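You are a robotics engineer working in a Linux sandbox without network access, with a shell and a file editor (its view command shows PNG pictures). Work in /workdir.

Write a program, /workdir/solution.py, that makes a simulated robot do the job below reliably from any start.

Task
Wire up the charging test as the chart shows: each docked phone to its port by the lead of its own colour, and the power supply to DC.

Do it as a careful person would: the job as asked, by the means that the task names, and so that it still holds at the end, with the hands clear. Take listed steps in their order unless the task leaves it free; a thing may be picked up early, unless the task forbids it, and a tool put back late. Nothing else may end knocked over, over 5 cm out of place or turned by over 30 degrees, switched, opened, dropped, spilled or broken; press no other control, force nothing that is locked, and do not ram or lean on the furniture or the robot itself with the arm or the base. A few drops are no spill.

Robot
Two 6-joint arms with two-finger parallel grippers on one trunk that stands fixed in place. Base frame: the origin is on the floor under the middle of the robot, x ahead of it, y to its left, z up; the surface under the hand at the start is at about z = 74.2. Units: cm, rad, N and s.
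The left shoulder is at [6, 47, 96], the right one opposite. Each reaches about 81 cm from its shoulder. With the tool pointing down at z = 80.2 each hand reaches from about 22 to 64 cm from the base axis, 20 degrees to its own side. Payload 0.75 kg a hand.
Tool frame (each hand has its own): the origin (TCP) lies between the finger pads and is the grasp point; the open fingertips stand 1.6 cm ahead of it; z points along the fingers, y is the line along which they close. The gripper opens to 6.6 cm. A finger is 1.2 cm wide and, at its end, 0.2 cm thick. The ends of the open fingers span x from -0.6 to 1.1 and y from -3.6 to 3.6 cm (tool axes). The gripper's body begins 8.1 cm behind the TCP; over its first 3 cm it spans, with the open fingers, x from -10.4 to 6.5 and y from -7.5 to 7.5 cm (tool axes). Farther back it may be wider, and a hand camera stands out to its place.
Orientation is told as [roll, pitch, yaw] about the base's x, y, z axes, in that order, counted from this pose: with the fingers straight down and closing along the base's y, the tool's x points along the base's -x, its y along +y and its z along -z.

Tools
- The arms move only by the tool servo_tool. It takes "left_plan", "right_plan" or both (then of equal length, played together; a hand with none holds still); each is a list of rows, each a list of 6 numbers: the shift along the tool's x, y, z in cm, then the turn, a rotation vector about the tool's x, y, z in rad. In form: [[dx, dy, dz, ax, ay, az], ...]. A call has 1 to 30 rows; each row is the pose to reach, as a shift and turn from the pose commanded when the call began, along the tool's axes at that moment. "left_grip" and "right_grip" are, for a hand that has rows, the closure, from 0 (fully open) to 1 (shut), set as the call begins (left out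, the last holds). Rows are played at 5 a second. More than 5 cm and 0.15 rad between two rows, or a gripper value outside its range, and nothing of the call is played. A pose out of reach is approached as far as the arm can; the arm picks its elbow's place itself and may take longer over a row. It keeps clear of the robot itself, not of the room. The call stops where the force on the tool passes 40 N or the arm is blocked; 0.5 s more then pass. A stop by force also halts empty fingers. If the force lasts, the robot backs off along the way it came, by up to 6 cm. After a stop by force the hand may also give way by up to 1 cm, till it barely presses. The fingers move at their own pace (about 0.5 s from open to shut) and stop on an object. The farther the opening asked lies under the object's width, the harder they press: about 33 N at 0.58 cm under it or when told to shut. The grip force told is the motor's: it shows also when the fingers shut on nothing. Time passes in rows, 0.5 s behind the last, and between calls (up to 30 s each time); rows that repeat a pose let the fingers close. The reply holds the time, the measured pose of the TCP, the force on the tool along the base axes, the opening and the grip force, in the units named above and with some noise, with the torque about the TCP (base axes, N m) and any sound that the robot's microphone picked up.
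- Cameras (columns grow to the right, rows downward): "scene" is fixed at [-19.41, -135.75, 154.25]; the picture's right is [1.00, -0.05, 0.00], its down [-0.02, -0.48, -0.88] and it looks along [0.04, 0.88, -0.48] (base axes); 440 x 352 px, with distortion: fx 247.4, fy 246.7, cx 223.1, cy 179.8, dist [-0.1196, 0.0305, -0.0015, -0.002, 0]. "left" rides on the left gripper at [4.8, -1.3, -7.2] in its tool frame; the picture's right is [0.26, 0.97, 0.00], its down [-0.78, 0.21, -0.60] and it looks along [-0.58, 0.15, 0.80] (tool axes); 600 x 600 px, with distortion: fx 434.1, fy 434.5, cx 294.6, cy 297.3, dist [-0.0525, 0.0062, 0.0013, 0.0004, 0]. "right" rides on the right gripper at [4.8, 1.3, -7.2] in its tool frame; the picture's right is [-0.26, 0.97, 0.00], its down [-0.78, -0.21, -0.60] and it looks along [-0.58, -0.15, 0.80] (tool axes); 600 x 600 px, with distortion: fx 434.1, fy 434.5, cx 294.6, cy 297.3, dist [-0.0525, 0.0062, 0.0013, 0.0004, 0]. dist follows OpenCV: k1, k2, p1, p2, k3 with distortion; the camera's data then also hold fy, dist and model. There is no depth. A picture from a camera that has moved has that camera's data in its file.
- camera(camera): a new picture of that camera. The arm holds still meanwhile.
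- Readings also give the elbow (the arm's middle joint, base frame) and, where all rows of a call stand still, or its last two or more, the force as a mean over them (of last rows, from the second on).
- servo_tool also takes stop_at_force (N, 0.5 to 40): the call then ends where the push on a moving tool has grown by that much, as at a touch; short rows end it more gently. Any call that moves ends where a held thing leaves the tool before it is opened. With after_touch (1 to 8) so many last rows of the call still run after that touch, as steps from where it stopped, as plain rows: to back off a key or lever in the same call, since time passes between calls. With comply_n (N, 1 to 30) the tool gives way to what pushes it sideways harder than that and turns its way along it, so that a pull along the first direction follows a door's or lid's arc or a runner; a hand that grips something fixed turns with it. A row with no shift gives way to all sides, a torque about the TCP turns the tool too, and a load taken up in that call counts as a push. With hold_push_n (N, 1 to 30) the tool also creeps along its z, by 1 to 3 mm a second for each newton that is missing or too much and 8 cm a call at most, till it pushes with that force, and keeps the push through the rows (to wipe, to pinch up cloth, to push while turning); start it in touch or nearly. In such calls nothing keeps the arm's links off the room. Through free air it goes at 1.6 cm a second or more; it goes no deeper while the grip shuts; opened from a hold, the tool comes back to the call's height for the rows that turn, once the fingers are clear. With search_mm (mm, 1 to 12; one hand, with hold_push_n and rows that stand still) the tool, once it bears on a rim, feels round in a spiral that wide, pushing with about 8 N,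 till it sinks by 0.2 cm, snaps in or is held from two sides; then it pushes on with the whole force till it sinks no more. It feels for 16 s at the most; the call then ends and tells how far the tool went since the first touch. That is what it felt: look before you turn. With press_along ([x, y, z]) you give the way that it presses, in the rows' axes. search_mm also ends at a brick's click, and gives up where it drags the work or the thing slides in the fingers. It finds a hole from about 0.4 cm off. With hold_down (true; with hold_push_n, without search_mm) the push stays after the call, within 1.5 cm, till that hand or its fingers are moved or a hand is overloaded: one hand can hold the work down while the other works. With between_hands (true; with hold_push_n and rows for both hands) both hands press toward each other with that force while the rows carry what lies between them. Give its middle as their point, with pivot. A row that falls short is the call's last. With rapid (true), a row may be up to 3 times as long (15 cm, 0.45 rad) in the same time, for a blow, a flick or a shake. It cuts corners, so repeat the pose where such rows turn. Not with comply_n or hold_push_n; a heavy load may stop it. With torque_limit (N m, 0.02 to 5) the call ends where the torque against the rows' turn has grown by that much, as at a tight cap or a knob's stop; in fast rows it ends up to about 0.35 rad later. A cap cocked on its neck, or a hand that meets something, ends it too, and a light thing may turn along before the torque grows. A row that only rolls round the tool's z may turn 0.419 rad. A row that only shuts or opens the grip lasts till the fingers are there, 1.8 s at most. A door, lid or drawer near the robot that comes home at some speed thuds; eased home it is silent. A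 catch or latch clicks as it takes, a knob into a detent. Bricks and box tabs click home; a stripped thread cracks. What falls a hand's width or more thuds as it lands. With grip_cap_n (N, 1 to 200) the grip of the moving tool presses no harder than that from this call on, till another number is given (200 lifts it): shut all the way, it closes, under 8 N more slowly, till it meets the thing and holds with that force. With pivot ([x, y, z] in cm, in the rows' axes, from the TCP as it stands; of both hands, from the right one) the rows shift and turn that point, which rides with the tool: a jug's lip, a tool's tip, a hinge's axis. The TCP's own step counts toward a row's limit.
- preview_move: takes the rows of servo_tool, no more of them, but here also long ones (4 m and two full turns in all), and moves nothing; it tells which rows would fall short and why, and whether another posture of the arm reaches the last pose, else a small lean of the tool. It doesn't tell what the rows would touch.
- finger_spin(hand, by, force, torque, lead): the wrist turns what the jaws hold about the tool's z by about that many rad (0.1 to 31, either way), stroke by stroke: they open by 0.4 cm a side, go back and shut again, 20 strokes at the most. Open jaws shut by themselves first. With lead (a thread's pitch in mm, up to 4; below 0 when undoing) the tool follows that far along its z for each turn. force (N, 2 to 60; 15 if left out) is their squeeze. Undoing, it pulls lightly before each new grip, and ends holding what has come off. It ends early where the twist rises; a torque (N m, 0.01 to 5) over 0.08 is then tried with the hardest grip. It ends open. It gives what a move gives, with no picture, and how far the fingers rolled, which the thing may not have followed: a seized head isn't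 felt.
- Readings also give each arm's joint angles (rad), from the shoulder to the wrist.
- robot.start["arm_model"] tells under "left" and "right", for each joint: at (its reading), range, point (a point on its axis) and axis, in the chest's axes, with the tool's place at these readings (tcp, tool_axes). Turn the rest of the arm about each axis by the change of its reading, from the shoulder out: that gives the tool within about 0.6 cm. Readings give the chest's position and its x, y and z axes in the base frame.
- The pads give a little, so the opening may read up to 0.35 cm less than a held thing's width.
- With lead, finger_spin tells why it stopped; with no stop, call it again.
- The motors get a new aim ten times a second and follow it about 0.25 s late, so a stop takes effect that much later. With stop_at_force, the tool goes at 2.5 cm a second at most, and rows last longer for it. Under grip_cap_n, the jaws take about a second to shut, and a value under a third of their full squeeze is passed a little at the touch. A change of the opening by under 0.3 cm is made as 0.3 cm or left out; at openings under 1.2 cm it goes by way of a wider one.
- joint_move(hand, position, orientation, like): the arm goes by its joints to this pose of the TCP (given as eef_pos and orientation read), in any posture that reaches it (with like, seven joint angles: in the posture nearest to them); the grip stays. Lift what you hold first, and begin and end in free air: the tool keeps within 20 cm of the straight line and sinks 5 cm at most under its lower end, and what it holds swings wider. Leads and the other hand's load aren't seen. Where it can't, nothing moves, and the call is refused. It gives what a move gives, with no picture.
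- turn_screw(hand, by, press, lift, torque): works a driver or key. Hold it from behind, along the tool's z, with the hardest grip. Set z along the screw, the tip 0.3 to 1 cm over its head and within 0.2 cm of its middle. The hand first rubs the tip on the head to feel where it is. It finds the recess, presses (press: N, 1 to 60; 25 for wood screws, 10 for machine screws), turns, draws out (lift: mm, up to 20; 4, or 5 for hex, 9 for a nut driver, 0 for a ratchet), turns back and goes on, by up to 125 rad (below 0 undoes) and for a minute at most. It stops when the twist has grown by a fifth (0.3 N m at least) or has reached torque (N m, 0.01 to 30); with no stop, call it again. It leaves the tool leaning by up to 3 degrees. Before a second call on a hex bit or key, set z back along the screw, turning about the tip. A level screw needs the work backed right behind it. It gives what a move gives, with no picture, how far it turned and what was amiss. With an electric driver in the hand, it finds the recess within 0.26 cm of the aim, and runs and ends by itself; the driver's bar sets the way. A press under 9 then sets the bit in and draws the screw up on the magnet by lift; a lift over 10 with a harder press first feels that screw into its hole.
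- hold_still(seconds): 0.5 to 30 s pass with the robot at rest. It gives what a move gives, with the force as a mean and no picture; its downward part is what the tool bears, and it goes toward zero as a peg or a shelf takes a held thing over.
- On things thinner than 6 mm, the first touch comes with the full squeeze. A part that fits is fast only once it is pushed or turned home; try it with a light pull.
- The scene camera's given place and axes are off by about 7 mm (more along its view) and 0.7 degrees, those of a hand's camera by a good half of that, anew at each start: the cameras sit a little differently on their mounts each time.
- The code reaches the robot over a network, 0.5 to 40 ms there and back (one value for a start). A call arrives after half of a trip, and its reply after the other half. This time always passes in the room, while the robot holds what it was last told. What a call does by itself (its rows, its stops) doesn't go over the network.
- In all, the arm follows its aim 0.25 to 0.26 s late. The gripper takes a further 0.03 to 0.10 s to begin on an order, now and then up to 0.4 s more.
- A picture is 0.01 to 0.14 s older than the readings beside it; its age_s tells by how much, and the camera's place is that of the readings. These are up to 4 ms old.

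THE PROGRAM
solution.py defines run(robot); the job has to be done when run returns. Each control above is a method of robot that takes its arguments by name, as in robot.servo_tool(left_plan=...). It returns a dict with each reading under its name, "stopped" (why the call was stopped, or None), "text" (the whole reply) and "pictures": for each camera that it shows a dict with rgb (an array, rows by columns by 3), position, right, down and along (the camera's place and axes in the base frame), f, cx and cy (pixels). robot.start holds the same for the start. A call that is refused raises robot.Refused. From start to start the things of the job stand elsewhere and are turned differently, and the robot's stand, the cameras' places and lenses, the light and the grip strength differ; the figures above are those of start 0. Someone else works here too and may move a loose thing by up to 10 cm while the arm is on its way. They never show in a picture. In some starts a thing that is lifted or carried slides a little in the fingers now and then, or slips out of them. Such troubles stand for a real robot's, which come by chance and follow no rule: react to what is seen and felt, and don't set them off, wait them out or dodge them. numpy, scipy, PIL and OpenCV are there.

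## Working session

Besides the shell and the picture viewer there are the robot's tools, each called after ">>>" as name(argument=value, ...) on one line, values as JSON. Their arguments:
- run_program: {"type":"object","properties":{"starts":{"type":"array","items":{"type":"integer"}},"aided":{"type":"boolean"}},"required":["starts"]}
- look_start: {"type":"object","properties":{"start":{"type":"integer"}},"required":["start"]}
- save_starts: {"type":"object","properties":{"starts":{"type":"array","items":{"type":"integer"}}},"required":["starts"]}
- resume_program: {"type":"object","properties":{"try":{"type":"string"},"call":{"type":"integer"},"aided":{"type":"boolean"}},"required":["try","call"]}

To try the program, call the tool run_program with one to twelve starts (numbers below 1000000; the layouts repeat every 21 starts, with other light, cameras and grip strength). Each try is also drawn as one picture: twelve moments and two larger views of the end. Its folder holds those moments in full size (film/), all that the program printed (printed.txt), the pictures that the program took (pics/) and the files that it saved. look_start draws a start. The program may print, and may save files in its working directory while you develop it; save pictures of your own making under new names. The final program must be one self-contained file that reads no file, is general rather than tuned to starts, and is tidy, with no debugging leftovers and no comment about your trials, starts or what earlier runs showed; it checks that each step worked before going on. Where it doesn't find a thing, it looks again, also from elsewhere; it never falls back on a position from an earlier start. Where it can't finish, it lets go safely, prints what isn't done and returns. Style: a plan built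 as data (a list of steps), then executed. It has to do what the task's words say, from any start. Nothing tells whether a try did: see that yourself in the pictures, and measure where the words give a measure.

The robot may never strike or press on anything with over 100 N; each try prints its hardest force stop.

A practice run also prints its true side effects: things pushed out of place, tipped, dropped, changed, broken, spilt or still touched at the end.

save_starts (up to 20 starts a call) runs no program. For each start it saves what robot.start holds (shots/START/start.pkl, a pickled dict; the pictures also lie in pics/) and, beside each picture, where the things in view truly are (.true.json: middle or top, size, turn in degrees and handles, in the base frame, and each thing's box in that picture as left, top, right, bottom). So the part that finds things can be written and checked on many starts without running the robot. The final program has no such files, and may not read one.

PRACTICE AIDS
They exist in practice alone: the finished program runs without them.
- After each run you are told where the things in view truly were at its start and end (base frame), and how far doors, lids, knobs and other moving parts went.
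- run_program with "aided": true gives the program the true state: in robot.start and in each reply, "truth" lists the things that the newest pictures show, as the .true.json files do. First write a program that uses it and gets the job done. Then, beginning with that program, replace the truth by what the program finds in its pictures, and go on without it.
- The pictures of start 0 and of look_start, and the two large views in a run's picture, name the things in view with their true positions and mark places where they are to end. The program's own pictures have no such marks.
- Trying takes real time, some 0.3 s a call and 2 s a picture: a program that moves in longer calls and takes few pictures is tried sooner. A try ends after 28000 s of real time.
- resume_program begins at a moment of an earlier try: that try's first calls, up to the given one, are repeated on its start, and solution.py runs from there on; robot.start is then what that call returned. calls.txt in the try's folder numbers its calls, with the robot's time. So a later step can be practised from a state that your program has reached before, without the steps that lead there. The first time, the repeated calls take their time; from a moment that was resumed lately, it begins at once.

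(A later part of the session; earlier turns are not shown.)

```bash
cd /workdir && wc -l dev/src/*.py && cat dev/src/1_geometry.py dev/src/2_pictures.py dev/src/3_shapes.py
```

```text
  103 dev/src/1_geometry.py
  222 dev/src/2_pictures.py
  125 dev/src/3_shapes.py
  196 dev/src/4_arm.py
   91 dev/src/5_calibration.py
  242 dev/src/6_plugs.py
   73 dev/src/7_chart.py
  221 dev/src/8_ways.py
  525 dev/src/9_job.py
 1798 total
"""Wire up the charging test as its chart shows.

Lengths are in cm, angles in rad and forces in N; a pose is a 4x4 matrix.
The rig frame lies on the mat under the middle of the charger's front, with x
into the rig, y to the left and z up. A plug's frame lies in the middle of its
body, with x toward its metal tip.
"""
import copy
import itertools
from dataclasses import dataclass, replace

import cv2
import numpy as np
from scipy.optimize import linear_sum_assignment
from scipy.spatial.transform import Rotation

HANDS = ("left", "right")
MAT_Z = 74.2
X, Y, Z = np.eye(3)
DEG = np.pi / 180
FINGERS_DOWN = np.diag([-1.0, 1.0, -1.0])


class Trouble(Exception):
    """A step did not work."""


class Hopeless(Trouble):
    """A step cannot be done as things lie now."""


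# ------------------------------------------------------------------ geometry

def unit(v):
    v = np.asarray(v, float)
    return v / (np.linalg.norm(v, axis=-1, keepdims=True) + 1e-12)


def wrap(angle):
    return (angle + np.pi) % (2 * np.pi) - np.pi


def frame(place=(0, 0, 0), turn=(0, 0, 0)):
    """The pose with this origin and this rotation matrix or vector."""
    turn = np.array(turn, float)
    pose = np.eye(4)
    pose[:3, :3] = turn if turn.ndim == 2 else cv2.Rodrigues(turn)[0]
    pose[:3, 3] = place
    return pose


def inv(pose):
    back = pose[:3, :3].T
    return frame(-back @ pose[:3, 3], back)


def apply(pose, points):
    return np.asarray(points, float) @ pose[:3, :3].T + pose[:3, 3]


def twist(pose):
    return np.r_[pose[:3, 3], Rotation.from_matrix(pose[:3, :3]).as_rotvec()]


def untwist(vector):
    return frame(vector[:3], vector[3:])


def adjoint(pose):
    """Takes a small twist from the pose's own axes to its parent's."""
    turn, out = pose[:3, :3], np.zeros((6, 6))
    out[:3, :3] = out[3:, 3:] = turn
    out[:3, 3:] = np.cross(pose[:3, 3], turn.T).T
    return out


def spread(pose, sigmas):
    """Covariance, in the parent's axes, of errors given in the pose's own."""
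    carry = adjoint(pose) * np.asarray(sigmas, float)
    return carry @ carry.T


def shifted(pose, by):
    return frame(by) @ pose


def heading(pose):
    return np.arctan2(pose[1, 0], pose[0, 0])


def tool_pose(place, angles):
    """The tool at this place and [roll, pitch, yaw]."""
    return frame(place, Rotation.from_euler("xyz", angles).as_matrix() @ FINGERS_DOWN)


def tool_angles(pose):
    return Rotation.from_matrix(pose[:3, :3] @ FINGERS_DOWN).as_euler("xyz")


def grid(*axes):
    return np.stack(np.meshgrid(*axes, indexing="ij"), -1).reshape(-1, len(axes)).astype(float)


# ------------------------------------------------------------------ pictures

HUES = {"red": 28 * DEG, "yellow": 80 * DEG, "green": 160 * DEG, "blue": -112 * DEG}
STEP, RIDGE, GROOVE, EITHER = range(4)


def sample(image, pixels):
    """The image at these pixel places, which have any leading shape."""
    flat = pixels.reshape(-1, 2).astype(np.float32)
    count, row = len(flat), 1024
    flat = np.resize(flat, (count // row + 1, row, 2))
    values = cv2.remap(image, flat, None, cv2.INTER_LINEAR)
    return values.reshape((-1,) + image.shape[2:])[:count].reshape(pixels.shape[:-1] + image.shape[2:])


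def ramp(values, low, high):
    return np.clip((values - low) / (high - low), 0, 1)


class View:
    """A hand camera's picture, upright and free of distortion."""

    def __init__(self, picture):
        rows, columns = picture["rgb"].shape[:2]
        self.focal = np.array([picture["f"], picture.get("fy", picture["f"])])
        lens = np.array([[self.focal[0], 0, picture["cx"]], [0, self.focal[1], picture["cy"]], [0, 0, 1.0]])
        bend = np.asarray(picture.get("dist", np.zeros(5)), float)
        maps = cv2.initUndistortRectifyMap(lens, bend, None, lens, (columns, rows), cv2.CV_32FC1)
        flat = cv2.remap(np.ascontiguousarray(picture["rgb"]), *maps, cv2.INTER_CUBIC,
                         borderMode=cv2.BORDER_REPLICATE)
        self.rgb = flat[::-1, ::-1].astype(np.float32)
        self.size = np.array([columns, rows])
        self.centre = self.size - 1 - lens[:2, 2]
        axes = np.array([picture["right"], picture["down"], picture["along"]]).T * [-1, -1, 1]
        self.told = frame(picture["position"], Rotation.from_matrix(axes).as_matrix())
        self.camera = None
        self.light = np.log(self.rgb.mean(2) + 20)
        self.chroma = self._chroma()
        self.clear = np.ones((rows, columns), np.float32)
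        self._slopes = {}

    def _chroma(self):
        """Two colour axes that ignore brightness, with the colour cast taken out."""
        logs = np.log(cv2.GaussianBlur(self.rgb, (0, 0), 0.7) + 12)
        chroma = logs @ np.array([[1, 0.577], [-1, 0.577], [0, -1.155]], np.float32) * 0.707
        lit = chroma[::4, ::4][self.light[::4, ::4] >= np.median(self.light)]
        return chroma - np.median(lit, axis=0)

    def colour(self, name):
        """How surely each pixel has this colour, from 0 to 1."""
        along = self.chroma @ np.float32([np.cos(HUES[name]), np.sin(HUES[name])])
        across = self.chroma @ np.float32([-np.sin(HUES[name]), np.cos(HUES[name])])
        return ramp(along, 0.15, 0.35) * ramp(np.arctan2(np.abs(across), along), 0.55, 0.4)

    def coloured(self):
        return ramp(np.linalg.norm(self.chroma, axis=2), 0.15, 0.35)

    def foreign(self, colour):
        """How surely each pixel has a colour other than this one."""
        return self.coloured() * (1 - self.colour(colour)) if colour in HUES else self.coloured()

    def without_foreign(self, colour):
        """This view, with what has other colours counted as hidden."""
        view = copy.copy(self)
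        solid = cv2.erode(np.uint8(self.foreign(colour) > 0.5), np.ones((3, 3)))
        view.clear = self.clear * (1 - cv2.dilate(solid, np.ones((7, 7))))
        return view

    def pixels(self, points):
        return points[..., :2] / np.maximum(points[..., 2:], 0.1) * self.focal + self.centre

    def at(self, image, points):
        """An image's values where these points, given in rig axes, appear."""
        return sample(image, self.pixels(apply(inv(self.camera), points)))

    def rays(self, pixels):
        flat = (pixels - self.centre) / self.focal
        return np.concatenate([flat, np.ones_like(flat[..., :1])], -1)

    def slopes(self, blur, key="light"):
        """First and second derivatives of the brightness or of one colour."""
        if (blur, key) not in self._slopes:
            if key in HUES:
                image = self.chroma @ np.float32([np.cos(HUES[key]), np.sin(HUES[key])])
            else:
                image = self.light
            image = cv2.GaussianBlur(image, (0, 0), blur)
            first = [cv2.Sobel(image, -1, *order, scale=blur / 8) for order in ((1, 0), (0, 1))]
            second = [cv2.Sobel(image, -1, *order, scale=blur ** 2 / 4) for order in ((2, 0), (1, 1), (0, 2))]
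            self._slopes[blur, key] = np.dstack(first), np.dstack(second)
        return self._slopes[blur, key]

    def response(self, pixels, normals, kinds, blur, key="light"):
        """Edge strength at pixels[i, :] for an edge of kinds[i] across normals[i]."""
        first, second = (sample(image, pixels) for image in self.slopes(blur, key))
        nx, ny, kinds = normals[:, :1], normals[:, 1:], kinds[:, None]
        step = first[..., 0] * nx + first[..., 1] * ny
        skew = 0.7 * np.abs(first[..., 1] * nx - first[..., 0] * ny)
        ridge = -(second[..., 0] * nx * nx + 2 * second[..., 1] * nx * ny + second[..., 2] * ny * ny)
        return np.select([kinds == STEP, kinds == EITHER, kinds == RIDGE],
                         [step - skew, np.abs(step) - skew, ridge], -ridge)

    def peaks(self, pixels, normals, kinds, reach, key):
        """Offsets along each normal at which an edge lies, and how sure each is."""
        steps = np.arange(-reach - 1, reach + 2)
        line = pixels[:, None] + steps[:, None] * normals[:, None]
        along = normals[:, None, ::-1] * [-1.5, 1.5]
        strength = sum(self.response(line + k * along, normals, kinds, 1.0, key) for k in (-1, 0, 1)) / 3
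        before, at, after = strength[:, :-2], strength[:, 1:-1], strength[:, 2:]
        top = (at > before) & (at >= after) & (at > 0.008)
        fraction = 0.5 * (before - after) / np.minimum(before - 2 * at + after, -1e-9)
        return steps[1:-1] + np.where(top, fraction, 0), np.where(top, at ** 2 / (at ** 2 + 0.025 ** 2), 0)

    def motion(self, points, normals):
        """Pixels that each point moves along its normal for a twist in camera axes."""
        scaled = normals * self.focal / points[:, 2:]
        gain = np.c_[scaled, -(scaled * points[:, :2]).sum(1) / points[:, 2]]
        return np.c_[gain, np.cross(points, gain)]


def behind(boxes, eye, points):
    """Which points are hidden from the eye by one of the boxes."""
    rays = points - eye
    rays = np.where(np.abs(rays) < 1e-9, 1e-9, rays)
    low, high = (boxes[:, None, 0] + 0.1 - eye) / rays, (boxes[:, None, 1] - 0.1 - eye) / rays
    enter, leave = np.minimum(low, high).max(2), np.maximum(low, high).min(2)
    return ((enter < leave) & (enter < 1) & (leave > 0)).any(0)


class Edges:
    """A shape known by straight edges: (from, to, bright side, kind, samples)."""

    key = "light"

    def __init__(self, lines, boxes=None, masked=True):
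        rows = []
        for start, end, side, kind, count in lines:
            start, end = np.array(start, float), np.array(end, float)
            for part in (np.arange(count) + 0.5) / count:
                rows.append(np.r_[start + part * (end - start), unit(end - start), side, kind])
        rows = np.array(rows)
        self.points, self.along, self.sides, self.kinds = rows[:, :3], rows[:, 3:6], rows[:, 6:9], rows[:, 9]
        self.boxes, self.masked = boxes, masked

    def outline(self, view, pose):
        """Points, image normals and kinds of the edges that the view should show."""
        points, turn = apply(pose, self.points), pose[:3, :3].T
        pixels = view.pixels(points)
        along = view.pixels(points + 0.01 * self.along @ turn) - pixels
        side = view.pixels(points + 0.01 * self.sides @ turn) - pixels
        normals = unit(along)[:, ::-1] * [-1, 1]
        normals *= np.where((normals * side).sum(1) < 0, -1, 1)[:, None]
        seen = (points[:, 2] > 2) & ((pixels > 4) & (pixels < view.size - 5)).all(1)
        seen &= np.linalg.norm(along, axis=1) * points[:, 2] > 0.002 * view.focal[0]
        if self.masked:
            seen &= sample(view.clear, pixels) > 0.5
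        if self.boxes is not None:
            seen &= ~behind(self.boxes, inv(pose)[:3, 3], self.points)
        return points[seen], normals[seen], self.kinds[seen]


@dataclass
class Fit:
    """A shape's pose in camera axes, and what the picture alone says about it."""
    pose: np.ndarray
    info: np.ndarray
    pull: np.ndarray
    support: float
    count: float


def fit(view, shape, guess, cov, start=None, widths=(4, 2.5, 1.5, 1, 1)):
    """Draws a shape onto the edges in the view, from a guess with this covariance."""
    pose = guess if start is None else start
    prior = np.linalg.inv(cov)
    for width in widths:
        points, normals, kinds = shape.outline(view, pose)
        if len(points) < 6:
            return Fit(guess, np.zeros((6, 6)), np.zeros(6), 0.0, 0.0)
        gain = view.motion(points, normals)
        offsets, sure = view.peaks(view.pixels(points), normals, kinds, int(2.5 * width + 1), shape.key)
        step, strayed = np.zeros(6), twist(pose @ inv(guess))
        for _ in range(4):
            match = sure * np.exp(-0.5 * ((offsets - (gain @ step)[:, None]) / width) ** 2)
            total = match.sum(1)
            errors = (match * offsets).sum(1) / (total + 1e-9)
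            weights = total / (total + 0.3)
            weighted = gain.T * weights / width ** 2
            info = weighted @ gain
            step = np.linalg.solve(info + prior, weighted @ errors - prior @ strayed)
        pose = untwist(step) @ pose
    return Fit(pose, info, weighted @ (errors - gain @ step), weights.mean(), weights.sum())


def search(view, points, score, guess, cov, trials):
    """The pose near the guess at which score(pixels of the points, for each trial) is highest."""
    rng = np.random.default_rng(0)
    prior, root = np.linalg.inv(cov), np.linalg.cholesky(cov)
    points = apply(guess, points)
    tried = rng.standard_normal((trials, 6)) @ root.T * 1.3
    for scale in (0.4, 0.25, 0.15, 0.08, 0.04, 0):
        turns = Rotation.from_rotvec(tried[:, 3:]).as_matrix()
        pixels = view.pixels(np.float32(points @ turns.transpose(0, 2, 1) + tried[:, None, :3]))
        best = tried[np.argsort(0.5 * ((tried @ prior) * tried).sum(1) - score(pixels))[:30]]
        around = np.repeat(best, trials // 90, axis=0)
        steps = scale * rng.uniform(0.2, 1.2, (len(around), 1)) * rng.standard_normal(around.shape)
        tried = np.vstack([best, around + steps @ root.T])
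    return untwist(best[0]) @ guess


def search_edges(view, shape, guess, cov):
    points, normals, kinds = shape.outline(view, guess)
    if len(points) < 6:
        return guess

    def score(pixels):
        strength = view.response(pixels.transpose(1, 0, 2), normals, kinds, 2.5, shape.key)
        return 60 * (np.maximum(strength, 0) ** 2 / (strength ** 2 + 0.05 ** 2)).mean(0)

    return search(view, apply(inv(guess), points), score, guess, cov, trials=1500)


# ------------------------------------------------------ the rig and the fingers

DOCKS = (23.5, 14.5, -14.5, -23.5)
PORTS = {"1": 7.0, "2": 3.5, "3": 0.0, "4": -3.5, "DC": -7.0}
OUTLET = -33.5
DOCK_SOCKET_Z, PORT_Z, OUTLET_Z = 3.4, 3.14, 3.18
CHARGER = ((0.05, -9.1, 0), (10.75, 9.1, 6.17))
SUPPLY = ((0.03, -37.55, 0), (16.0, -29.43, 10.93))
DOCK_BEDS = [((1.3, 10, 0), (15.3, 28, 3.8)), ((1.3, -28, 0), (15.3, -10, 3.8))]
PHONE_ENDS = [((0, 10, 3.0), (1.5, 28, 3.8)), ((0, -28, 3.0), (1.5, -10, 3.8))]
DOCK_POSTS = [((-0.47, y + side * 3.5 - 1, 0), (1.3, y + side * 3.5 + 1, 3.7)) for y in DOCKS for side in (1, -1)]
RIG_BOXES = np.array([CHARGER, SUPPLY] + DOCK_BEDS + PHONE_ENDS + DOCK_POSTS, float)


def oblong(x, y, z, half_wide, half_high, kind, samples, bright=1):
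    """The four sides of an upright rectangle that faces the robot."""
    wide, high = half_wide - 0.24 * half_high, 0.76 * half_high
    lines = []
    for s in (1, -1):
        lines.append(((x, y - wide, z + s * half_high), (x, y + wide, z + s * half_high), -s * bright * Z, kind, samples))
        lines.append(((x, y + s * half_wide, z - high), (x, y + s * half_wide, z + high), -s * bright * Y, kind, 4))
    return lines


def ring(x, y, z, radius, kind):
    lines = []
    for angle in np.arange(16) * np.pi / 8:
        out = np.array([0, np.cos(angle), np.sin(angle)])
        middle, along = np.array([x, y, z]) + radius * out, 0.01 * np.cross(X, out)
        lines.append((middle - along, middle + along, out, kind, 1))
    return lines


def dock_edges(y):
    lines = oblong(0, y, DOCK_SOCKET_Z, 0.511, 0.217, RIDGE, 6)
    lines.append(((0, y - 2.2, 3.08), (0, y + 2.2, 3.08), Z, EITHER, 4))
    lines.append(((14.13, y - 3, 4.15), (14.13, y + 3, 4.15), X, STEP, 5))
    for s in (1, -1):
        inner, outer, front = y + s * 2.5, y + s * 4.5, -0.47
        lines += [((front, inner + s * 0.1, 0.05), (front, outer - s * 0.1, 0.05), Z, STEP, 4),
                  ((front, inner + s * 0.1, 3.71), (front, outer - s * 0.1, 3.71), Z, EITHER, 3),
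                  ((front, inner, 0.2), (front, inner, 3.5), s * Y, EITHER, 6),
                  ((1.5, y + s * 3.444, 4.15), (13.6, y + s * 3.444, 4.15), s * Y, STEP, 9)]
        if y + s * 9 not in DOCKS:
            lines.append(((front, outer, 0.2), (front, outer, 3.5), Y, EITHER, 6))
        elif s > 0:
            lines += [((front, outer, 0.2), (front, outer, 3.5), Y, GROOVE, 6),
                      ((1.5, outer, 4.15), (14.1, outer, 4.15), Y, GROOVE, 6)]
    return lines


def rig_edges():
    lines = [line for y in DOCKS for line in dock_edges(y)]
    (front, right, _), (back, left, top) = CHARGER
    for name, y in PORTS.items():
        round_port = name == "DC"
        lines += ring(front, y, PORT_Z, 0.35, RIDGE) if round_port else oblong(front, y, PORT_Z, 0.698, 0.317, RIDGE, 7)
    lines += [((front, right + 0.3, 0.11), (front, left - 0.3, 0.11), -Z, STEP, 20),
              ((front, right + 0.3, top), (front, left - 0.3, top), Z, STEP, 12),
              ((back, right + 0.3, top), (back, left - 0.3, top), Z, STEP, 14)]
    lines += [((front + 0.5, y, top), (back - 0.5, y, top), np.sign(y) * Y, STEP, 6) for y in (left, right)]
    (front, right, _), (_, left, top) = SUPPLY
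    lines += ring(front, OUTLET, OUTLET_Z, 0.304, STEP) + oblong(front, OUTLET, 8.795, 3.336, 1.305, STEP, 8, -1)
    lines += [((front, right + 0.3, 0.21), (front, left - 0.3, 0.21), Z, STEP, 10),
              ((front, right + 0.3, top), (front, left - 0.3, top), Z, EITHER, 8)]
    lines += [((front, y, 0.3), (front, y, top - 0.3), Y, EITHER, 12) for y in (left, right)]
    return Edges(lines, RIG_BOXES)


RIG = rig_edges()
FINGER = {"tip": ((-0.1, -0.009, 1.621), (0.85, 0.004, 1.647)),
          "front": ((-0.155, -0.02, 1.6), (-2.116, 0.51, -4.0)),
          "outer": ((0.829, 0.139, 1.6), (1.577, 1.622, -2.0))}


def finger_line(name, side, width, parts=(0, 1)):
    """Two points on one edge of one finger, in tool axes."""
    start, end = (np.array(FINGER[name]) + Y * width / 2) * [1, side, 1]
    return np.array([start + part * (end - start) for part in parts])


def finger_edges(width):
    lines = []
    for s in (1, -1):
        lines += [(*finger_line("tip", s, width, (0.25, 0.9)), 0.3 * Z - s * Y, STEP, 5),
                  (*finger_line("front", s, width, (0.04, 0.65)), -0.2 * X - s * Y, STEP, 16),
                  (*finger_line("outer", s, width, (0.04, 0.6)), X + 0.5 * s * Y, STEP, 12)]
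    return Edges(lines, masked=False)


def mask_fingers(view, tool, width, margin, sides=(1, -1)):
    """Marks the pixels that the fingers cover; tool is the tool's pose in camera axes."""
    covered = np.zeros(view.clear.shape, np.uint8)
    for side in sides:
        front, outer = (view.pixels(apply(tool, finger_line(name, side, width))) for name in ("front", "outer"))
        tip = view.pixels(apply(tool, finger_line("tip", side, width)))
        far = [line[0] + 3000 * unit(line[1] - line[0]) for line in (front, outer)]
        cv2.fillConvexPoly(covered, cv2.convexHull(np.int32(np.round([front[0], outer[0], *tip, *far]))), 1)
    view.clear = np.float32(cv2.distanceTransform(1 - covered, cv2.DIST_L2, 3) > margin)


def rig_patches():
    """Points on and before the rig, with how coloured and how dark each looks."""
    groups = [(grid([2, 7, 12], [y + d for y in DOCKS for d in (-2.2, 0, 2.2)], [3.8]), 1, 0),
              (grid([2, 7, 12], [-27.6, -19.5, -18.5, -10.5, 10.5, 18.5, 19.5, 27.6], [4.1]), -1, -1),
              (grid([-0.5], [y + d for y in DOCKS for d in (-3.5, 3.5)], [1.8]), -1, -1),
              (grid([1, 5, 9.5], np.linspace(-8, 8, 6), [6.1]), -0.5, 1),
              (grid([0], np.linspace(-8, 8, 6), [1.5]), -0.5, 1),
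              (grid([-3], np.linspace(-27, 27, 19), [0]), -0.5, -0.5),
              (grid([17], np.linspace(-26, 26, 19), [4]), -0.5, -1)]
    points = np.vstack([group[0] for group in groups])
    return points, np.vstack([np.tile(group[1:], (len(group[0]), 1)) for group in groups])


def search_rig(view, guess, cov):
    """Coarse pose of the rig in camera axes, by its coloured, light and dark patches."""
    points, looks = rig_patches()
    light = cv2.GaussianBlur(view.light, (0, 0), 2)
    usual = np.median(light[view.clear > 0])
    coloured = view.coloured()
    dark = ramp(light, usual - 0.15, usual - 0.45) * (1 - coloured)
    image = np.dstack([(2 * cv2.GaussianBlur(part, (0, 0), 2) - 0.7) * view.clear for part in (coloured, dark)])
    return search(view, points, lambda pixels: (sample(image, pixels) * looks).sum((1, 2)), guess, cov, 6000)
```

```bash
cd /workdir && cat dev/src/4_arm.py dev/src/5_calibration.py
```

```text
# ------------------------------------------------------------------- the arms

OPEN_WIDTH = 6.6
PARK = np.array([30.0, 42.0, 100.0])
CLEAR_SIGHT = unit([-0.3, 0, 0.95])
JOINT_STIFFNESS = np.array([74, 400, 290, 50, 110, 8.0]) * 100


class Chain:
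    """One arm's kinematics, from the robot's own model."""

    def __init__(self, model, chest):
        self.moving = [i for i, axis in enumerate(model["axis"]) if np.linalg.norm(axis) > 0.5]
        self.zero = np.array(model["at"])[self.moving]
        self.limits = np.array(model["range"])[self.moving]
        self.axes = unit(np.array(model["axis"])[self.moving]) @ chest[:3, :3].T
        self.points = apply(chest, np.array(model["point"])[self.moving])
        self.tool = chest @ frame(model["tcp"], Rotation.from_matrix(np.array(model["tool_axes"]).T).as_matrix())
        self.shoulder = self.points[1]
        self.wrist = apply(inv(self.tool), self.points[4])
        self.span = np.linalg.norm(np.diff(self.points[[1, 2, 4]], axis=0), axis=1).sum()

    def forward(self, joints):
        """The tool's pose, and its shift and turn for each joint's turn."""
        turn, shift, axes, points = np.eye(3), np.zeros(3), [], []
        for axis, point, angle in zip(self.axes, self.points, joints - self.zero):
            axes.append(turn @ axis)
            points.append(turn @ point + shift)
            link = cv2.Rodrigues(axis * angle)[0]
            shift, turn = shift + turn @ (point - link @ point), turn @ link
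        pose = frame(shift, turn) @ self.tool
        return pose, np.vstack([np.cross(axes, pose[:3, 3] - points).T, np.transpose(axes)])

    def inverse(self, goal, joints):
        for _ in range(40):
            pose, jacobian = self.forward(joints)
            error = np.r_[goal[:3, 3] - pose[:3, 3], twist(goal @ inv(pose))[3:]]
            if np.abs(error).max() < 1e-5:
                break
            step = np.linalg.lstsq(jacobian, error, rcond=None)[0]
            joints = joints + step * min(1, 0.3 / np.abs(step).max())
        return joints

    def slack(self, pose):
        """How much farther the wrist could be from the shoulder."""
        return self.span - np.linalg.norm(apply(pose, self.wrist) - self.shoulder)

    def bearing(self, pose):
        away = apply(pose, self.wrist) - self.shoulder
        return np.arctan2(away[1], away[0])

    def angles(self, pose):
        """Roll, pitch and yaw, the yaw within half a turn of the way the arm points."""
        angles, bearing = tool_angles(pose), self.bearing(pose)
        angles[2] = bearing + wrap(angles[2] - bearing)
        return angles


class Arm:
    """One arm with its camera. Its poses are in rig axes, and as true as the calibration is."""

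    def __init__(self, robot, name):
        start = robot.start
        self.robot, self.name, self.side = robot, name, 1 if name == "left" else -1
        chest = frame(start["chest position"], Rotation.from_matrix(np.array(start["chest axes"]).T).as_matrix())
        self.chain = Chain(start["arm_model"][name], chest)
        self.snapped = False
        self.read(start)
        self.aim = self.joints
        self.told_mount = inv(self.chain.forward(self.joints)[0]) @ View(start["pictures"][name]).told
        self.errors = np.zeros(12)
        self.base = np.eye(4)
        self.parked = False

    def read(self, reply):
        pose = tool_pose(reply[self.name + "_eef_pos"], reply[self.name + "_orientation"])
        self.joints = self.chain.inverse(pose, np.array(reply[self.name + "_joint angles"])[self.chain.moving])
        self.width = reply[self.name + "_width"]
        self.snapped |= "snap" in str(reply.get("heard", ""))

    @property
    def mount(self):
        return self.told_mount @ untwist(self.errors[6:])

    @property
    def pose(self):
        return self.pose_at(self.joints)

    @property
    def aimed(self):
        return self.pose_at(self.aim)

    def pose_at(self, joints):
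        return self.base @ self.chain.forward(joints + self.errors[:6])[0]

    def joints_for(self, pose, near):
        return self.chain.inverse(inv(self.base) @ pose, near + self.errors[:6]) - self.errors[:6]

    def slack(self, pose):
        return self.chain.slack(inv(self.base) @ pose)

    def strain(self, pose):
        """How awkward this pose is for the arm, by its reach and its wrist; endless if out of reach."""
        slack = self.slack(pose)
        if slack < 0.8:
            return np.inf
        goal = inv(self.base) @ pose
        bearing = self.chain.bearing(goal)
        usual = np.array([-self.side * bearing, 0.5, 1.2, 0, 1.0, self.side * (self.chain.angles(goal)[2] - bearing)])
        joints = self.joints_for(pose, usual)
        inside = np.all(np.abs(joints - self.chain.limits.mean(1)) < np.ptp(self.chain.limits, axis=1) / 2 - 0.04)
        if not inside or np.abs(self.pose_at(joints) - pose).max() > 0.01:
            return np.inf
        return 0.5 * max(3 - slack, 0) - 0.01 * min(slack, 15) + 5 * max(0.35 - abs(joints[4]), 0)

    def within_reach(self, pose):
        lacking = 0.4 - self.slack(pose)
        if lacking <= 0:
            return pose
        return shifted(pose, lacking * unit(apply(self.base, self.chain.shoulder) - apply(pose, self.chain.wrist)))

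    def vantage(self, target, distance, tilt):
        """The tool's pose from which the camera has this point in clear sight."""
        pose = tool_pose(target, (0, -tilt, 0))
        return pose @ frame(-self.mount[:3, 3] - distance * CLEAR_SIGHT)

    def give(self, force, point):
        """How far the soft joints give way while the tool puts this force on this point."""
        jacobian = self.chain.forward(self.joints + self.errors[:6])[1]
        wrench = np.array([force, np.cross(point - self.pose[:3, 3], force)]) @ self.base[:3, :3]
        return jacobian.T @ wrench.ravel() / JOINT_STIFFNESS

    def play(self, path, opening=None):
        """Moves through these joint postures, one a row. Tells whether it ran to the end."""
        grip = {} if opening is None else {self.name + "_grip": float(np.clip(1 - opening / OPEN_WIDTH, 0, 1))}
        self.parked = False
        for first in range(0, len(path), 30):
            part = path[first:first + 30]
            origin = inv(self.chain.forward(self.aim)[0])
            rows = [twist(origin @ self.chain.forward(joints)[0]).tolist() for joints in part]
            try:
                reply = self.robot.servo_tool(**{self.name + "_plan": rows}, **grip)
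            except self.robot.Refused as refusal:
                raise Trouble(f"a move was refused: {refusal}") from refusal
            self.read(reply)
            if reply["stopped"]:
                self.aim = self.joints
                return False
            self.aim = self.chain.inverse(self.chain.forward(part[-1])[0], self.joints)
        return True

    def glide(self, joints, rest=1):
        """Moves the aim to this posture nearby, all joints together."""
        change = twist(inv(self.aimed) @ self.pose_at(joints))
        count = int(max(np.linalg.norm(change[:3]) / 2, np.linalg.norm(change[3:]) / 0.08)) + 1
        return self.play(list(np.linspace(self.aim, joints, count + 1)[1:]) + [joints] * rest)

    def correct(self, goal):
        """Makes up for how far the soft joints have come to rest from this pose."""
        self.glide(self.aim + self.joints_for(goal, self.joints) - self.joints)

    def move(self, *poses, pace=3.5, rest=1, opening=None):
        """Moves the tool along straight lines through these poses, at pace cm a row."""
        path = [self.aim]
        ends = [inv(self.base) @ pose for pose in (self.aimed, *poses)]
        ends = [np.r_[end[:3, 3], self.chain.angles(end)] for end in ends]
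        for start, end in zip(ends, ends[1:]):
            change = end - start
            count = int(max(np.linalg.norm(change[:3]) / pace, np.linalg.norm(change[3:]) / 0.11)) + 1
            for stop in np.linspace(start, end, count + 1)[1:]:
                path.append(self.joints_for(self.within_reach(self.base @ tool_pose(stop[:3], stop[3:])), path[-1]))
        if not self.play(path[1:] + [path[-1]] * rest, opening):
            raise Trouble(f"the {self.name} arm was stopped on its way")

    def nudge(self, by, pace=1.0):
        self.move(shifted(self.aimed, by), pace=pace, rest=0)

    def travel(self, goal, height=12.0, **options):
        """Goes to a pose by way of at least this height."""
        over = [shifted(pose, (height - pose[2, 3]) * Z) for pose in (self.aimed, goal) if pose[2, 3] < height]
        self.move(*over, goal, **options)

    def park(self):
        if not self.parked:
            self.travel(self.base @ tool_pose(PARK * [1, self.side, 1], (0, 0, 0)), 16, pace=4.5, opening=OPEN_WIDTH)
            self.parked = True

    def grip(self, opening):
        self.play([self.aim] * 4, opening)

    def view(self, picture=None):
        view = View(picture or self.robot.camera(camera=self.name)["pictures"][self.name])
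        mask_fingers(view, inv(self.mount), self.width, 6)
        return view


# ---------------------------------------------------------------- calibration

ARM_ERRORS = [0.025, 0.025, 0.03, 0.045, 0.045, 0.045] + [0.3] * 3 + [0.007] * 3
PICTURE_NOISE = np.diag([0.03] * 3 + [0.0012] * 3) ** 2


class Calibration:
    """Finds the rig's place, the joints' offsets and the cameras' mounts from all pictures so far."""

    def __init__(self, arms):
        self.arms = arms
        self.expected = np.r_[52.0, 0.0, MAT_Z, 0.0, np.zeros(24)]
        self.prior = np.diag(np.r_[6.0, 13.0, 0.3, 0.2, ARM_ERRORS, ARM_ERRORS] ** -2.0)
        self.state, self.cov = self.expected.copy(), np.linalg.inv(self.prior)
        self.sightings = []
        self.solve()

    @property
    def rig(self):
        return frame(self.state[:3], self.state[3] * Z)

    def columns(self, arm):
        first = 4 + 12 * HANDS.index(arm.name)
        return slice(first, first + 12)

    def predict(self, arm, joints):
        """The pose in camera axes of the rig, or with no joints of the tool, and its gain on the state."""
        gain = np.zeros((6, len(self.state)))
        own = gain[:, self.columns(arm)]
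        own[:, 6:] = -np.eye(6)
        if joints is None:
            return inv(arm.mount), gain
        tool, jacobian = arm.chain.forward(joints + arm.errors[:6])
        to_camera = inv(tool @ arm.mount)
        own[:, :6] = -adjoint(to_camera @ frame(tool[:3, 3])) @ jacobian
        gain[:, :4] = adjoint(to_camera @ frame(self.state[:3]))[:, [0, 1, 2, 5]]
        return to_camera @ self.rig, gain

    def expect(self, arm, joints):
        pose, gain = self.predict(arm, joints)
        return pose, gain @ self.cov @ gain.T + PICTURE_NOISE

    def add(self, arm, joints, found):
        soften = np.linalg.inv(np.eye(6) + found.info @ PICTURE_NOISE)
        self.sightings.append((arm, joints, found.pose, soften @ found.info, soften @ found.pull))
        self.solve()

    def solve(self):
        for _ in range(3):
            normal, pull = self.prior.copy(), self.prior @ (self.expected - self.state)
            for arm, joints, seen, info, own_pull in self.sightings:
                pose, gain = self.predict(arm, joints)
                error = twist(pose @ inv(seen))
                weight = 1 / np.sqrt(1 + error @ info @ error / 12)
                normal += weight * gain.T @ info @ gain
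                pull += weight * gain.T @ (own_pull - info @ error)
            self.cov = np.linalg.inv(normal)
            self.state = self.state + self.cov @ pull
            for arm in self.arms:
                arm.errors, arm.base = self.state[self.columns(arm)], inv(self.rig)

    def see_fingers(self, arm, view):
        guess, cov = self.expect(arm, None)
        fingers = finger_edges(arm.width)
        found = fit(view, fingers, guess, cov, search_edges(view, fingers, guess, cov))
        if found.support > 0.55:
            self.add(arm, None, found)
            mask_fingers(view, inv(arm.mount), arm.width, 6)

    def see_rig(self, arm, view):
        """Learns from the rig's edges, and sets the view's camera pose. Tells whether they were found."""
        guess, cov = self.expect(arm, arm.joints)
        points, normals, _ = RIG.outline(view, guess)
        gain = view.motion(points, normals)
        doubt = np.sqrt(np.median(((gain @ cov) * gain).sum(1))) if len(points) else np.inf
        if doubt > 15:
            found = fit(view, RIG, guess, cov, search_rig(view, guess, cov), (8, 6, 4, 4, 2.5, 1.5, 1, 1))
        elif doubt > 3:
            found = fit(view, RIG, guess, cov, search_edges(view, RIG, guess, cov))
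        else:
            found = fit(view, RIG, guess, cov)
        good = found.support > 0.55 and found.count > 50 if doubt > 6 else found.support > 0.4 and found.count > 8
        if good:
            self.add(arm, arm.joints, found)
            arm.base = inv(arm.pose @ arm.mount @ found.pose) @ arm.base
        else:
            arm.base = inv(self.rig)
        view.camera = arm.pose @ arm.mount
        return good
```

```bash
cd /workdir && cat dev/src/6_plugs.py dev/src/7_chart.py
```

```text
# ---------------------------------------------------------------------- plugs

@dataclass(frozen=True)
class Kind:
    """A plug's body by its half sizes and corner radius, and its metal tip's length and half width."""
    half: tuple
    radius: float
    tip: float
    blade: float


KINDS = {"slim": Kind((1.295, 0.638, 0.388), 0.24, 0.6, 0.42),
         "wide": Kind((1.345, 0.836, 0.436), 0.24, 0.9, 0.6),
         "round": Kind((1.41, 0.56, 0.5), 0.2, 1.0, 0.27)}
SLEEVE = ((0.0, 0.345), (0.85, 0.25))
SURE, FAINT = 0.55, 0.3


def hull_samples(view, points, spacing):
    """Points along the outline of a convex cloud, their outward normals, and the outline."""
    pixels = np.float32(view.pixels(points))
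    order = cv2.convexHull(pixels, returnPoints=False).ravel()
    order = np.r_[order, order[0]]
    run = np.r_[0, np.cumsum(np.linalg.norm(np.diff(pixels[order], axis=0), axis=1))]
    stops = np.linspace(0, run[-1], int(np.clip(run[-1] / spacing, 12, 120)), endpoint=False)
    samples = np.transpose([np.interp(stops, run, points[order, axis]) for axis in range(3)])
    sides = np.diff(pixels[order], axis=0)[np.minimum(np.searchsorted(run, stops, "right"), len(run) - 1) - 1]
    return samples, unit(sides)[:, ::-1] * [1, -1], pixels[order]


def depth_inside(outline, pixels):
    return np.array([cv2.pointPolygonTest(outline, (float(u), float(v)), True) for u, v in pixels])


class Plug:
    """One sort of plug: its colour, its kind, and the silhouette of its body and sleeve."""

    def __init__(self, colour, name):
        self.colour, self.name = colour, name
        self.kind = kind = KINDS[name]
        self.key = colour if colour in HUES else "light"
        self.nose = frame((kind.half[0] + kind.tip) * X)
        round_off = unit(grid(*[[0, 0.2, 0.42, 0.68, 1]] * 3)[1:]) * kind.radius
        corner = np.unique(round_off.round(4), axis=0) + kind.half - kind.radius
        self.body = (grid(*[[1, -1]] * 3)[:, None] * corner).reshape(-1, 3)
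        turns = np.arange(24) * np.pi / 12
        circle = np.c_[0 * turns, np.cos(turns), np.sin(turns)]
        self.sleeve = np.vstack([radius * circle - (kind.half[0] + back) * X for back, radius in SLEEVE])

    def __str__(self):
        return f"{self.colour} {self.name} plug"

    def fills(self, opening):
        """Whether fingers that read this opening hold it by its narrow sides."""
        return -0.25 < opening - 2 * self.kind.half[1] < 0.03

    def template(self, view, pose):
        """Weights that reward the silhouette and punish its surroundings, centred on the plug."""
        scale = view.focal[0] / pose[2, 3]
        reach = int(3.2 * scale)
        middle = view.pixels(pose[:3, 3]) - reach

        def filled(points):
            image = np.zeros((2 * reach + 1,) * 2, np.uint8)
            corners = np.int32(16 * (view.pixels(apply(pose, points)) - middle))
            return cv2.fillConvexPoly(image, cv2.convexHull(corners), 1, shift=4)

        body, sleeve = filled(self.body[::5]), filled(self.sleeve)
        cable = filled(grid([-self.kind.half[0] - 0.6, -4], [-0.6, 0.6], [-0.2, 0.2]))
        away = cv2.distanceTransform(1 - (body | sleeve), cv2.DIST_L2, 3)
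        around = (away > 0) & (away < 0.45 * scale) & (cable == 0)
        inside = body + 2.0 * (sleeve > body)
        return np.float32(inside / inside.sum() - around / around.sum())

    def shine(self, view, pose):
        """How much lighter the metal tip is than the ground on its lighter side."""
        along = self.kind.half[0] + self.kind.tip * np.array([0.5, 0.65, 0.8])
        points = grid(np.array([-1, 0, 1]) * (self.kind.blade + 0.25), along, [0.1])[:, [1, 0, 2]]
        left, tip, right = sample(view.light, view.pixels(apply(pose, points))).reshape(3, 3).mean(1)
        return tip - max(left, right)

    def shows(self, view, pose):
        """The share of its body, at this pose in rig axes, that has its colour in the view."""
        points = apply(pose, grid(np.linspace(-1, 1, 9), np.linspace(-0.35, 0.35, 5), [0.1]))
        return view.at(lead_mask(view, self.colour), points).mean()

    def outline(self, view, pose):
        body, body_normals, body_line = hull_samples(view, apply(pose, self.body), 3)
        sleeve, sleeve_normals, sleeve_line = hull_samples(view, apply(pose, self.sleeve), 3)
        across = np.abs(sleeve_normals @ unit(np.diff(view.pixels(apply(pose, [-X, X])), axis=0)[0])) < 0.4
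        points, normals = np.vstack([body, sleeve]), np.vstack([body_normals, sleeve_normals])
        seen = np.r_[depth_inside(sleeve_line, view.pixels(body)) < -3,
                     across & (depth_inside(body_line, view.pixels(sleeve)) < -3)]
        pixels = view.pixels(points)
        seen &= ((pixels > 4) & (pixels < view.size - 5)).all(1) & (sample(view.clear, pixels) > 0.5)
        return points[seen], normals[seen] * (-1 if self.key in HUES else 1), np.full(seen.sum(), STEP)


def refine(view, shape, guess, cov, wide=False):
    """A plug's pose in camera axes, its covariance, and the share of its outline that was found."""
    found = fit(view, shape, guess, cov, search_edges(view, shape, guess, cov) if wide else None)
    return found.pose, np.linalg.inv(0.3 * found.info + np.linalg.inv(cov)), found.support


@dataclass
class Sighting:
    """A plug seen lying on the mat."""
    plug: Plug
    pose: np.ndarray
    score: float

    @property
    def place(self):
        return self.pose[:3, 3]

    @property
    def level(self):
        """The pose with any roll or pitch left out."""
        return frame(self.place, heading(self.pose) * Z)


def find_again(view, seen, cov, doubt):
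    """A plug in a close view, and its covariance in camera axes; doubt is how far off the sighting may be."""
    masked, guess = view.without_foreign(seen.plug.colour), inv(view.camera) @ seen.pose
    cov = cov + spread(guess, [doubt, doubt, 0.05, 0.04, 0.04, 0.06])
    fits = [refine(masked, seen.plug, guess, cov, wide=True)]
    if fits[0][2] < 0.65:
        fits.append(refine(masked, seen.plug, guess, cov + spread(guess, [0, 0, 0.15, 0.4, 0.2, 0.1]), wide=True))
    pose, found_cov, support = max(fits, key=lambda found: found[2])
    if support > 0.45:
        return Sighting(seen.plug, view.camera @ pose, support), found_cov
    if seen.plug.shows(view, seen.pose) < 0.2:
        raise Trouble("it is not where it was seen")
    return seen, cov


def find_in_seat(view, plug, seat):
    """A plug at or somewhat before its seat, found by the outline of its rear half."""
    view, home = view.without_foreign(plug.colour), inv(view.camera) @ seat
    front = view.pixels(apply(home, grid([-0.3, 3], [-1.5, 1.5], [-0.5, 0.5])))
    cv2.fillConvexPoly(view.clear, cv2.convexHull(np.int32(front)), 0)
    cov = spread(home, [0.12, 0.08, 0.04, 0.03, 0.04, 0.04])
    fits = [refine(view, plug, home @ frame(-gap * X), cov) for gap in np.arange(0, plug.kind.tip + 0.1, 0.2)]
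    pose, _, support = max(fits, key=lambda found: found[2])
    if support < SURE:
        loose = spread(home @ plug.nose, [0.3, 0.1, 0.1, 0.1, 0.15, 0.15])
        pose, _, support = refine(view, plug, home @ frame(-0.5 * X), loose, wide=True)
    return Sighting(plug, view.camera @ pose, support)


def lead_mask(view, colour, distance=None):
    """How surely each pixel belongs to a lead of this colour; black ones are told by their size."""
    if colour in HUES:
        return view.colour(colour)
    light = cv2.GaussianBlur(view.light, (0, 0), 1)
    size = int(2.4 * view.focal[0] / (distance or view.camera[2, 3])) | 1
    coloured = view.coloured()
    ground = cv2.morphologyEx(light - cv2.dilate(coloured, np.ones((3, 3))), cv2.MORPH_CLOSE, np.ones((size, size)))
    return ramp(ground - light, 0.3, 0.5) * (1 - coloured)


def on_plane(view, pixels, height):
    """Where the pixels' rays meet a level plane, and how deep in the picture that is."""
    rays = view.rays(pixels) @ view.camera[:3, :3].T
    depth = (height - view.camera[2, 3]) / np.minimum(rays[..., 2], -1e-3)
    return view.camera[:3, 3] + depth[..., None] * rays, depth


def lying(plug, place, yaw):
    return frame((place[0], place[1], plug.kind.half[2]), yaw * Z)


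def find_plugs(view, plugs, boxes, hints=()):
    """The plugs of one colour that lie on the mat in this view, clear of the boxes, best first."""
    colour = plugs[0].colour
    pixels = grid(np.arange(view.size[1]), np.arange(view.size[0]))[:, ::-1].reshape(*view.clear.shape, 2)
    places, depth = on_plane(view, pixels, 0.45)
    scale = view.focal[0] / depth
    usable = (view.clear > 0) & (depth < 50) & (places[..., 0] < 4) & (np.abs(places[..., 1]) < 62)
    if not usable.any():
        return []
    mask = lead_mask(view, colour, np.percentile(depth[usable], 10)) * view.clear
    unsure = np.maximum(1 - view.clear, view.coloured())
    evidence = np.pad(np.maximum(mask, 0.4 * unsure), 300, constant_values=0.4).astype(np.float32)
    thick = cv2.distanceTransform(np.uint8(mask > 0.5), cv2.DIST_L2, 5) / scale
    peaks = np.argwhere((thick >= cv2.dilate(thick, np.ones((7, 7)))) & (thick > 0.32) & (thick < 1.3) & usable)
    seeds = places[tuple(peaks[np.argsort(-thick[tuple(peaks.T)])].T)]
    seeds = [hint for hint in hints if view.at(np.float32(usable), hint) > 0.5] + list(
        seeds[~behind(boxes, view.camera[:3, 3], seeds)])
    view, tried, found = view.without_foreign(colour), [], []
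    for place in seeds:
        if len(tried) < 14 and all(np.linalg.norm(place - other) > 1.2 for other in tried):
            tried.append(place)
            found += [match_plug(view, plug, place, evidence) for plug in plugs]
    best = []
    for sighting in sorted(found, key=lambda sighting: -sighting.score):
        if sighting.score > FAINT and all(np.linalg.norm(sighting.place - other.place) > 2 for other in best):
            best.append(sighting)
    return best


def match_plug(view, plug, place, evidence):
    """The best pose near a place for this plug: first by its area, then by its outline."""
    def trial(yaw):
        pose = inv(view.camera) @ lying(plug, place, yaw)
        template, slide = plug.template(view, pose), int(1.2 * view.focal[0] / pose[2, 3])
        middle = np.round(view.pixels(pose[:3, 3])).astype(int)
        (left, top), (right, bottom) = (middle + 300 + sign * (len(template) // 2 + slide) for sign in (-1, 1))
        scores = cv2.matchTemplate(evidence[top:bottom + 1, left:right + 1], template, cv2.TM_CCORR)
        _, score, _, at = cv2.minMaxLoc(scores)
        return score, yaw, tuple(middle + at - slide)

    coarse = max(trial(yaw) for yaw in np.arange(-180, 180, 20) * DEG)
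    area, yaw, pixel = max(coarse, *(trial(coarse[1] + turn * DEG) for turn in (-7, 7)))
    pose = lying(plug, on_plane(view, np.array(pixel), plug.kind.half[2])[0], yaw)
    if area < 0.3:
        return Sighting(plug, pose, 0.0)
    guess = inv(view.camera) @ pose
    seen, _, support = refine(view, plug, guess, spread(guess, [0.2, 0.2, 0.08, 0.05, 0.05, 0.1]))
    tip = 0.75 + 0.25 * ramp(plug.shine(view, seen), 0.03, 0.15)
    return Sighting(plug, view.camera @ seen, area * min(support / 0.7, 1.05) * tip)


def trace_lead(view, sighting):
    """Poses along the lead behind a lying plug, in the plug's axes, and how surely it shows at each."""
    plug, turns = sighting.plug, np.linspace(-0.2, 0.2, 9)
    mask = lead_mask(view, plug.colour) * view.clear
    evidence = cv2.GaussianBlur(np.maximum(mask, 0.3 * view.foreign(plug.colour)), (0, 0), 2)
    yaws, scores = np.zeros((1, 1)), np.zeros(1)
    for _ in range(20):
        turn = np.tile(turns, len(yaws))
        yaws = np.repeat(yaws, len(turns), axis=0)
        yaws = np.c_[yaws, yaws[:, -1] + turn]
        points = np.cumsum(-0.5 * np.dstack([np.cos(yaws), np.sin(yaws), 0 * yaws])[:, 1:], axis=1) - plug.kind.half[0] * X
        ground = apply(sighting.level, points) * [1, 1, 0.6]
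        scores = np.repeat(scores, len(turns)) + view.at(evidence, ground[:, -1]) - 5 * turn ** 2
        keep = np.argsort(-scores)[:400]
        yaws, scores = yaws[keep], scores[keep]
    spots = [frame(point, yaw * Z) for point, yaw in zip(points[keep[0]], yaws[0, 1:])]
    return spots, view.at(mask, ground[keep[0]])


# ------------------------------------------------------------------ the chart

CHART_MIDDLE, CHART_UP = np.array([29, 0, 13.1]), np.array([np.sin(35 * DEG), 0, np.cos(35 * DEG)])
CHART_SCALE = 14
DIGITS = "1234"
GLYPHS = ("..###..  .#####.  .#####.  ...###.",
          ".####..  ##..###  ##...##  ..####.",
          "#.###..  #....##  .....##  ..####.",
          "..###..  .....##  ....##.  .##.##.",
          "..###..  ....##.  ..####.  .#..##.",
          "..###..  ...##..  ....###  ##..##.",
          "..###..  ..##...  .....##  #...##.",
          "..###..  .##....  #....##  #######",
          "..###..  ###....  ###.###  ....##.",
          "#######  #######  .#####.  ....##.")


def blobs(mask):
    """Left, top, width and height, in cm, of each blob in a mask of the chart."""
    return cv2.connectedComponentsWithStats(np.uint8(mask))[2][1:, :4] / CHART_SCALE


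def cut(image, left, top, width, height):
    size = round(width * CHART_SCALE), round(height * CHART_SCALE)
    middle = (left + width / 2) * CHART_SCALE - 0.5, (top + height / 2) * CHART_SCALE - 0.5
    return cv2.getRectSubPix(np.float32(image), size, middle)


def likeness(glyph):
    """How like each digit a glyph is."""
    coarse = cv2.resize(glyph, (7, 10), interpolation=cv2.INTER_AREA).ravel()
    digits = zip(*(row.split() for row in GLYPHS))
    return np.array([np.corrcoef(coarse, [mark == "#" for mark in "".join(rows)])[0, 1] for rows in digits])


def read_rows(view):
    """For each lead drawn on the chart, how like each digit the number beside it is."""
    down, across = np.arange(16, -14, -1 / CHART_SCALE), np.arange(20, -32, -1 / CHART_SCALE)
    points = (CHART_MIDDLE + grid(down, across) @ [CHART_UP, Y]).reshape(len(down), len(across), 3)
    light, clear = view.at(view.light, points), view.at(view.clear, points)
    rows = {}
    for colour in HUES:
        for left, top, width, height in blobs(view.at(view.colour(colour), points) > 0.5):
            line = left + width + 0.5, top + height / 2 - 1.7, 12.5, 3.4
            if width < 4 or not 1 < height < 2.8 or cut(clear, *line).min() < 0.5:
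                continue
            text = cut(light, *line)
            paper, black = np.percentile(text, [75, 3])
            ink = ramp(text, paper, black - 1e-3)
            letters = [blob for blob in blobs(ink > 0.5) if 1.3 < blob[3] < 2.7]
            if letters:
                left, top, width, height = max(letters, key=lambda blob: blob[0])
                if left > 7 and width < height:
                    rows[colour] = likeness(cut(ink, left + width / 2 - 0.34 * height, top, 0.68 * height, height))
    return rows


def pair_off(scores, names, least):
    """Gives each colour its own name by the scores, or None if one of them is in doubt."""
    if len(scores) == len(names):
        table = np.array(list(scores.values()))
        rows, columns = linear_sum_assignment(-table)
        if table[rows, columns].min() > least and (table.argmax(1) == columns).all():
            return {colour: list(names)[column] for colour, column in zip(scores, columns)}
    return None


def dock_colours(view):
    """For each colour, how many points of each dock's phone show it."""
    points = np.array([grid([2, 5, 8], y + np.array([-2, 0, 2]), [3.8]) for y in DOCKS])
    return {colour: view.at(view.colour(colour) * view.clear, points).sum(1) for colour in HUES}
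```

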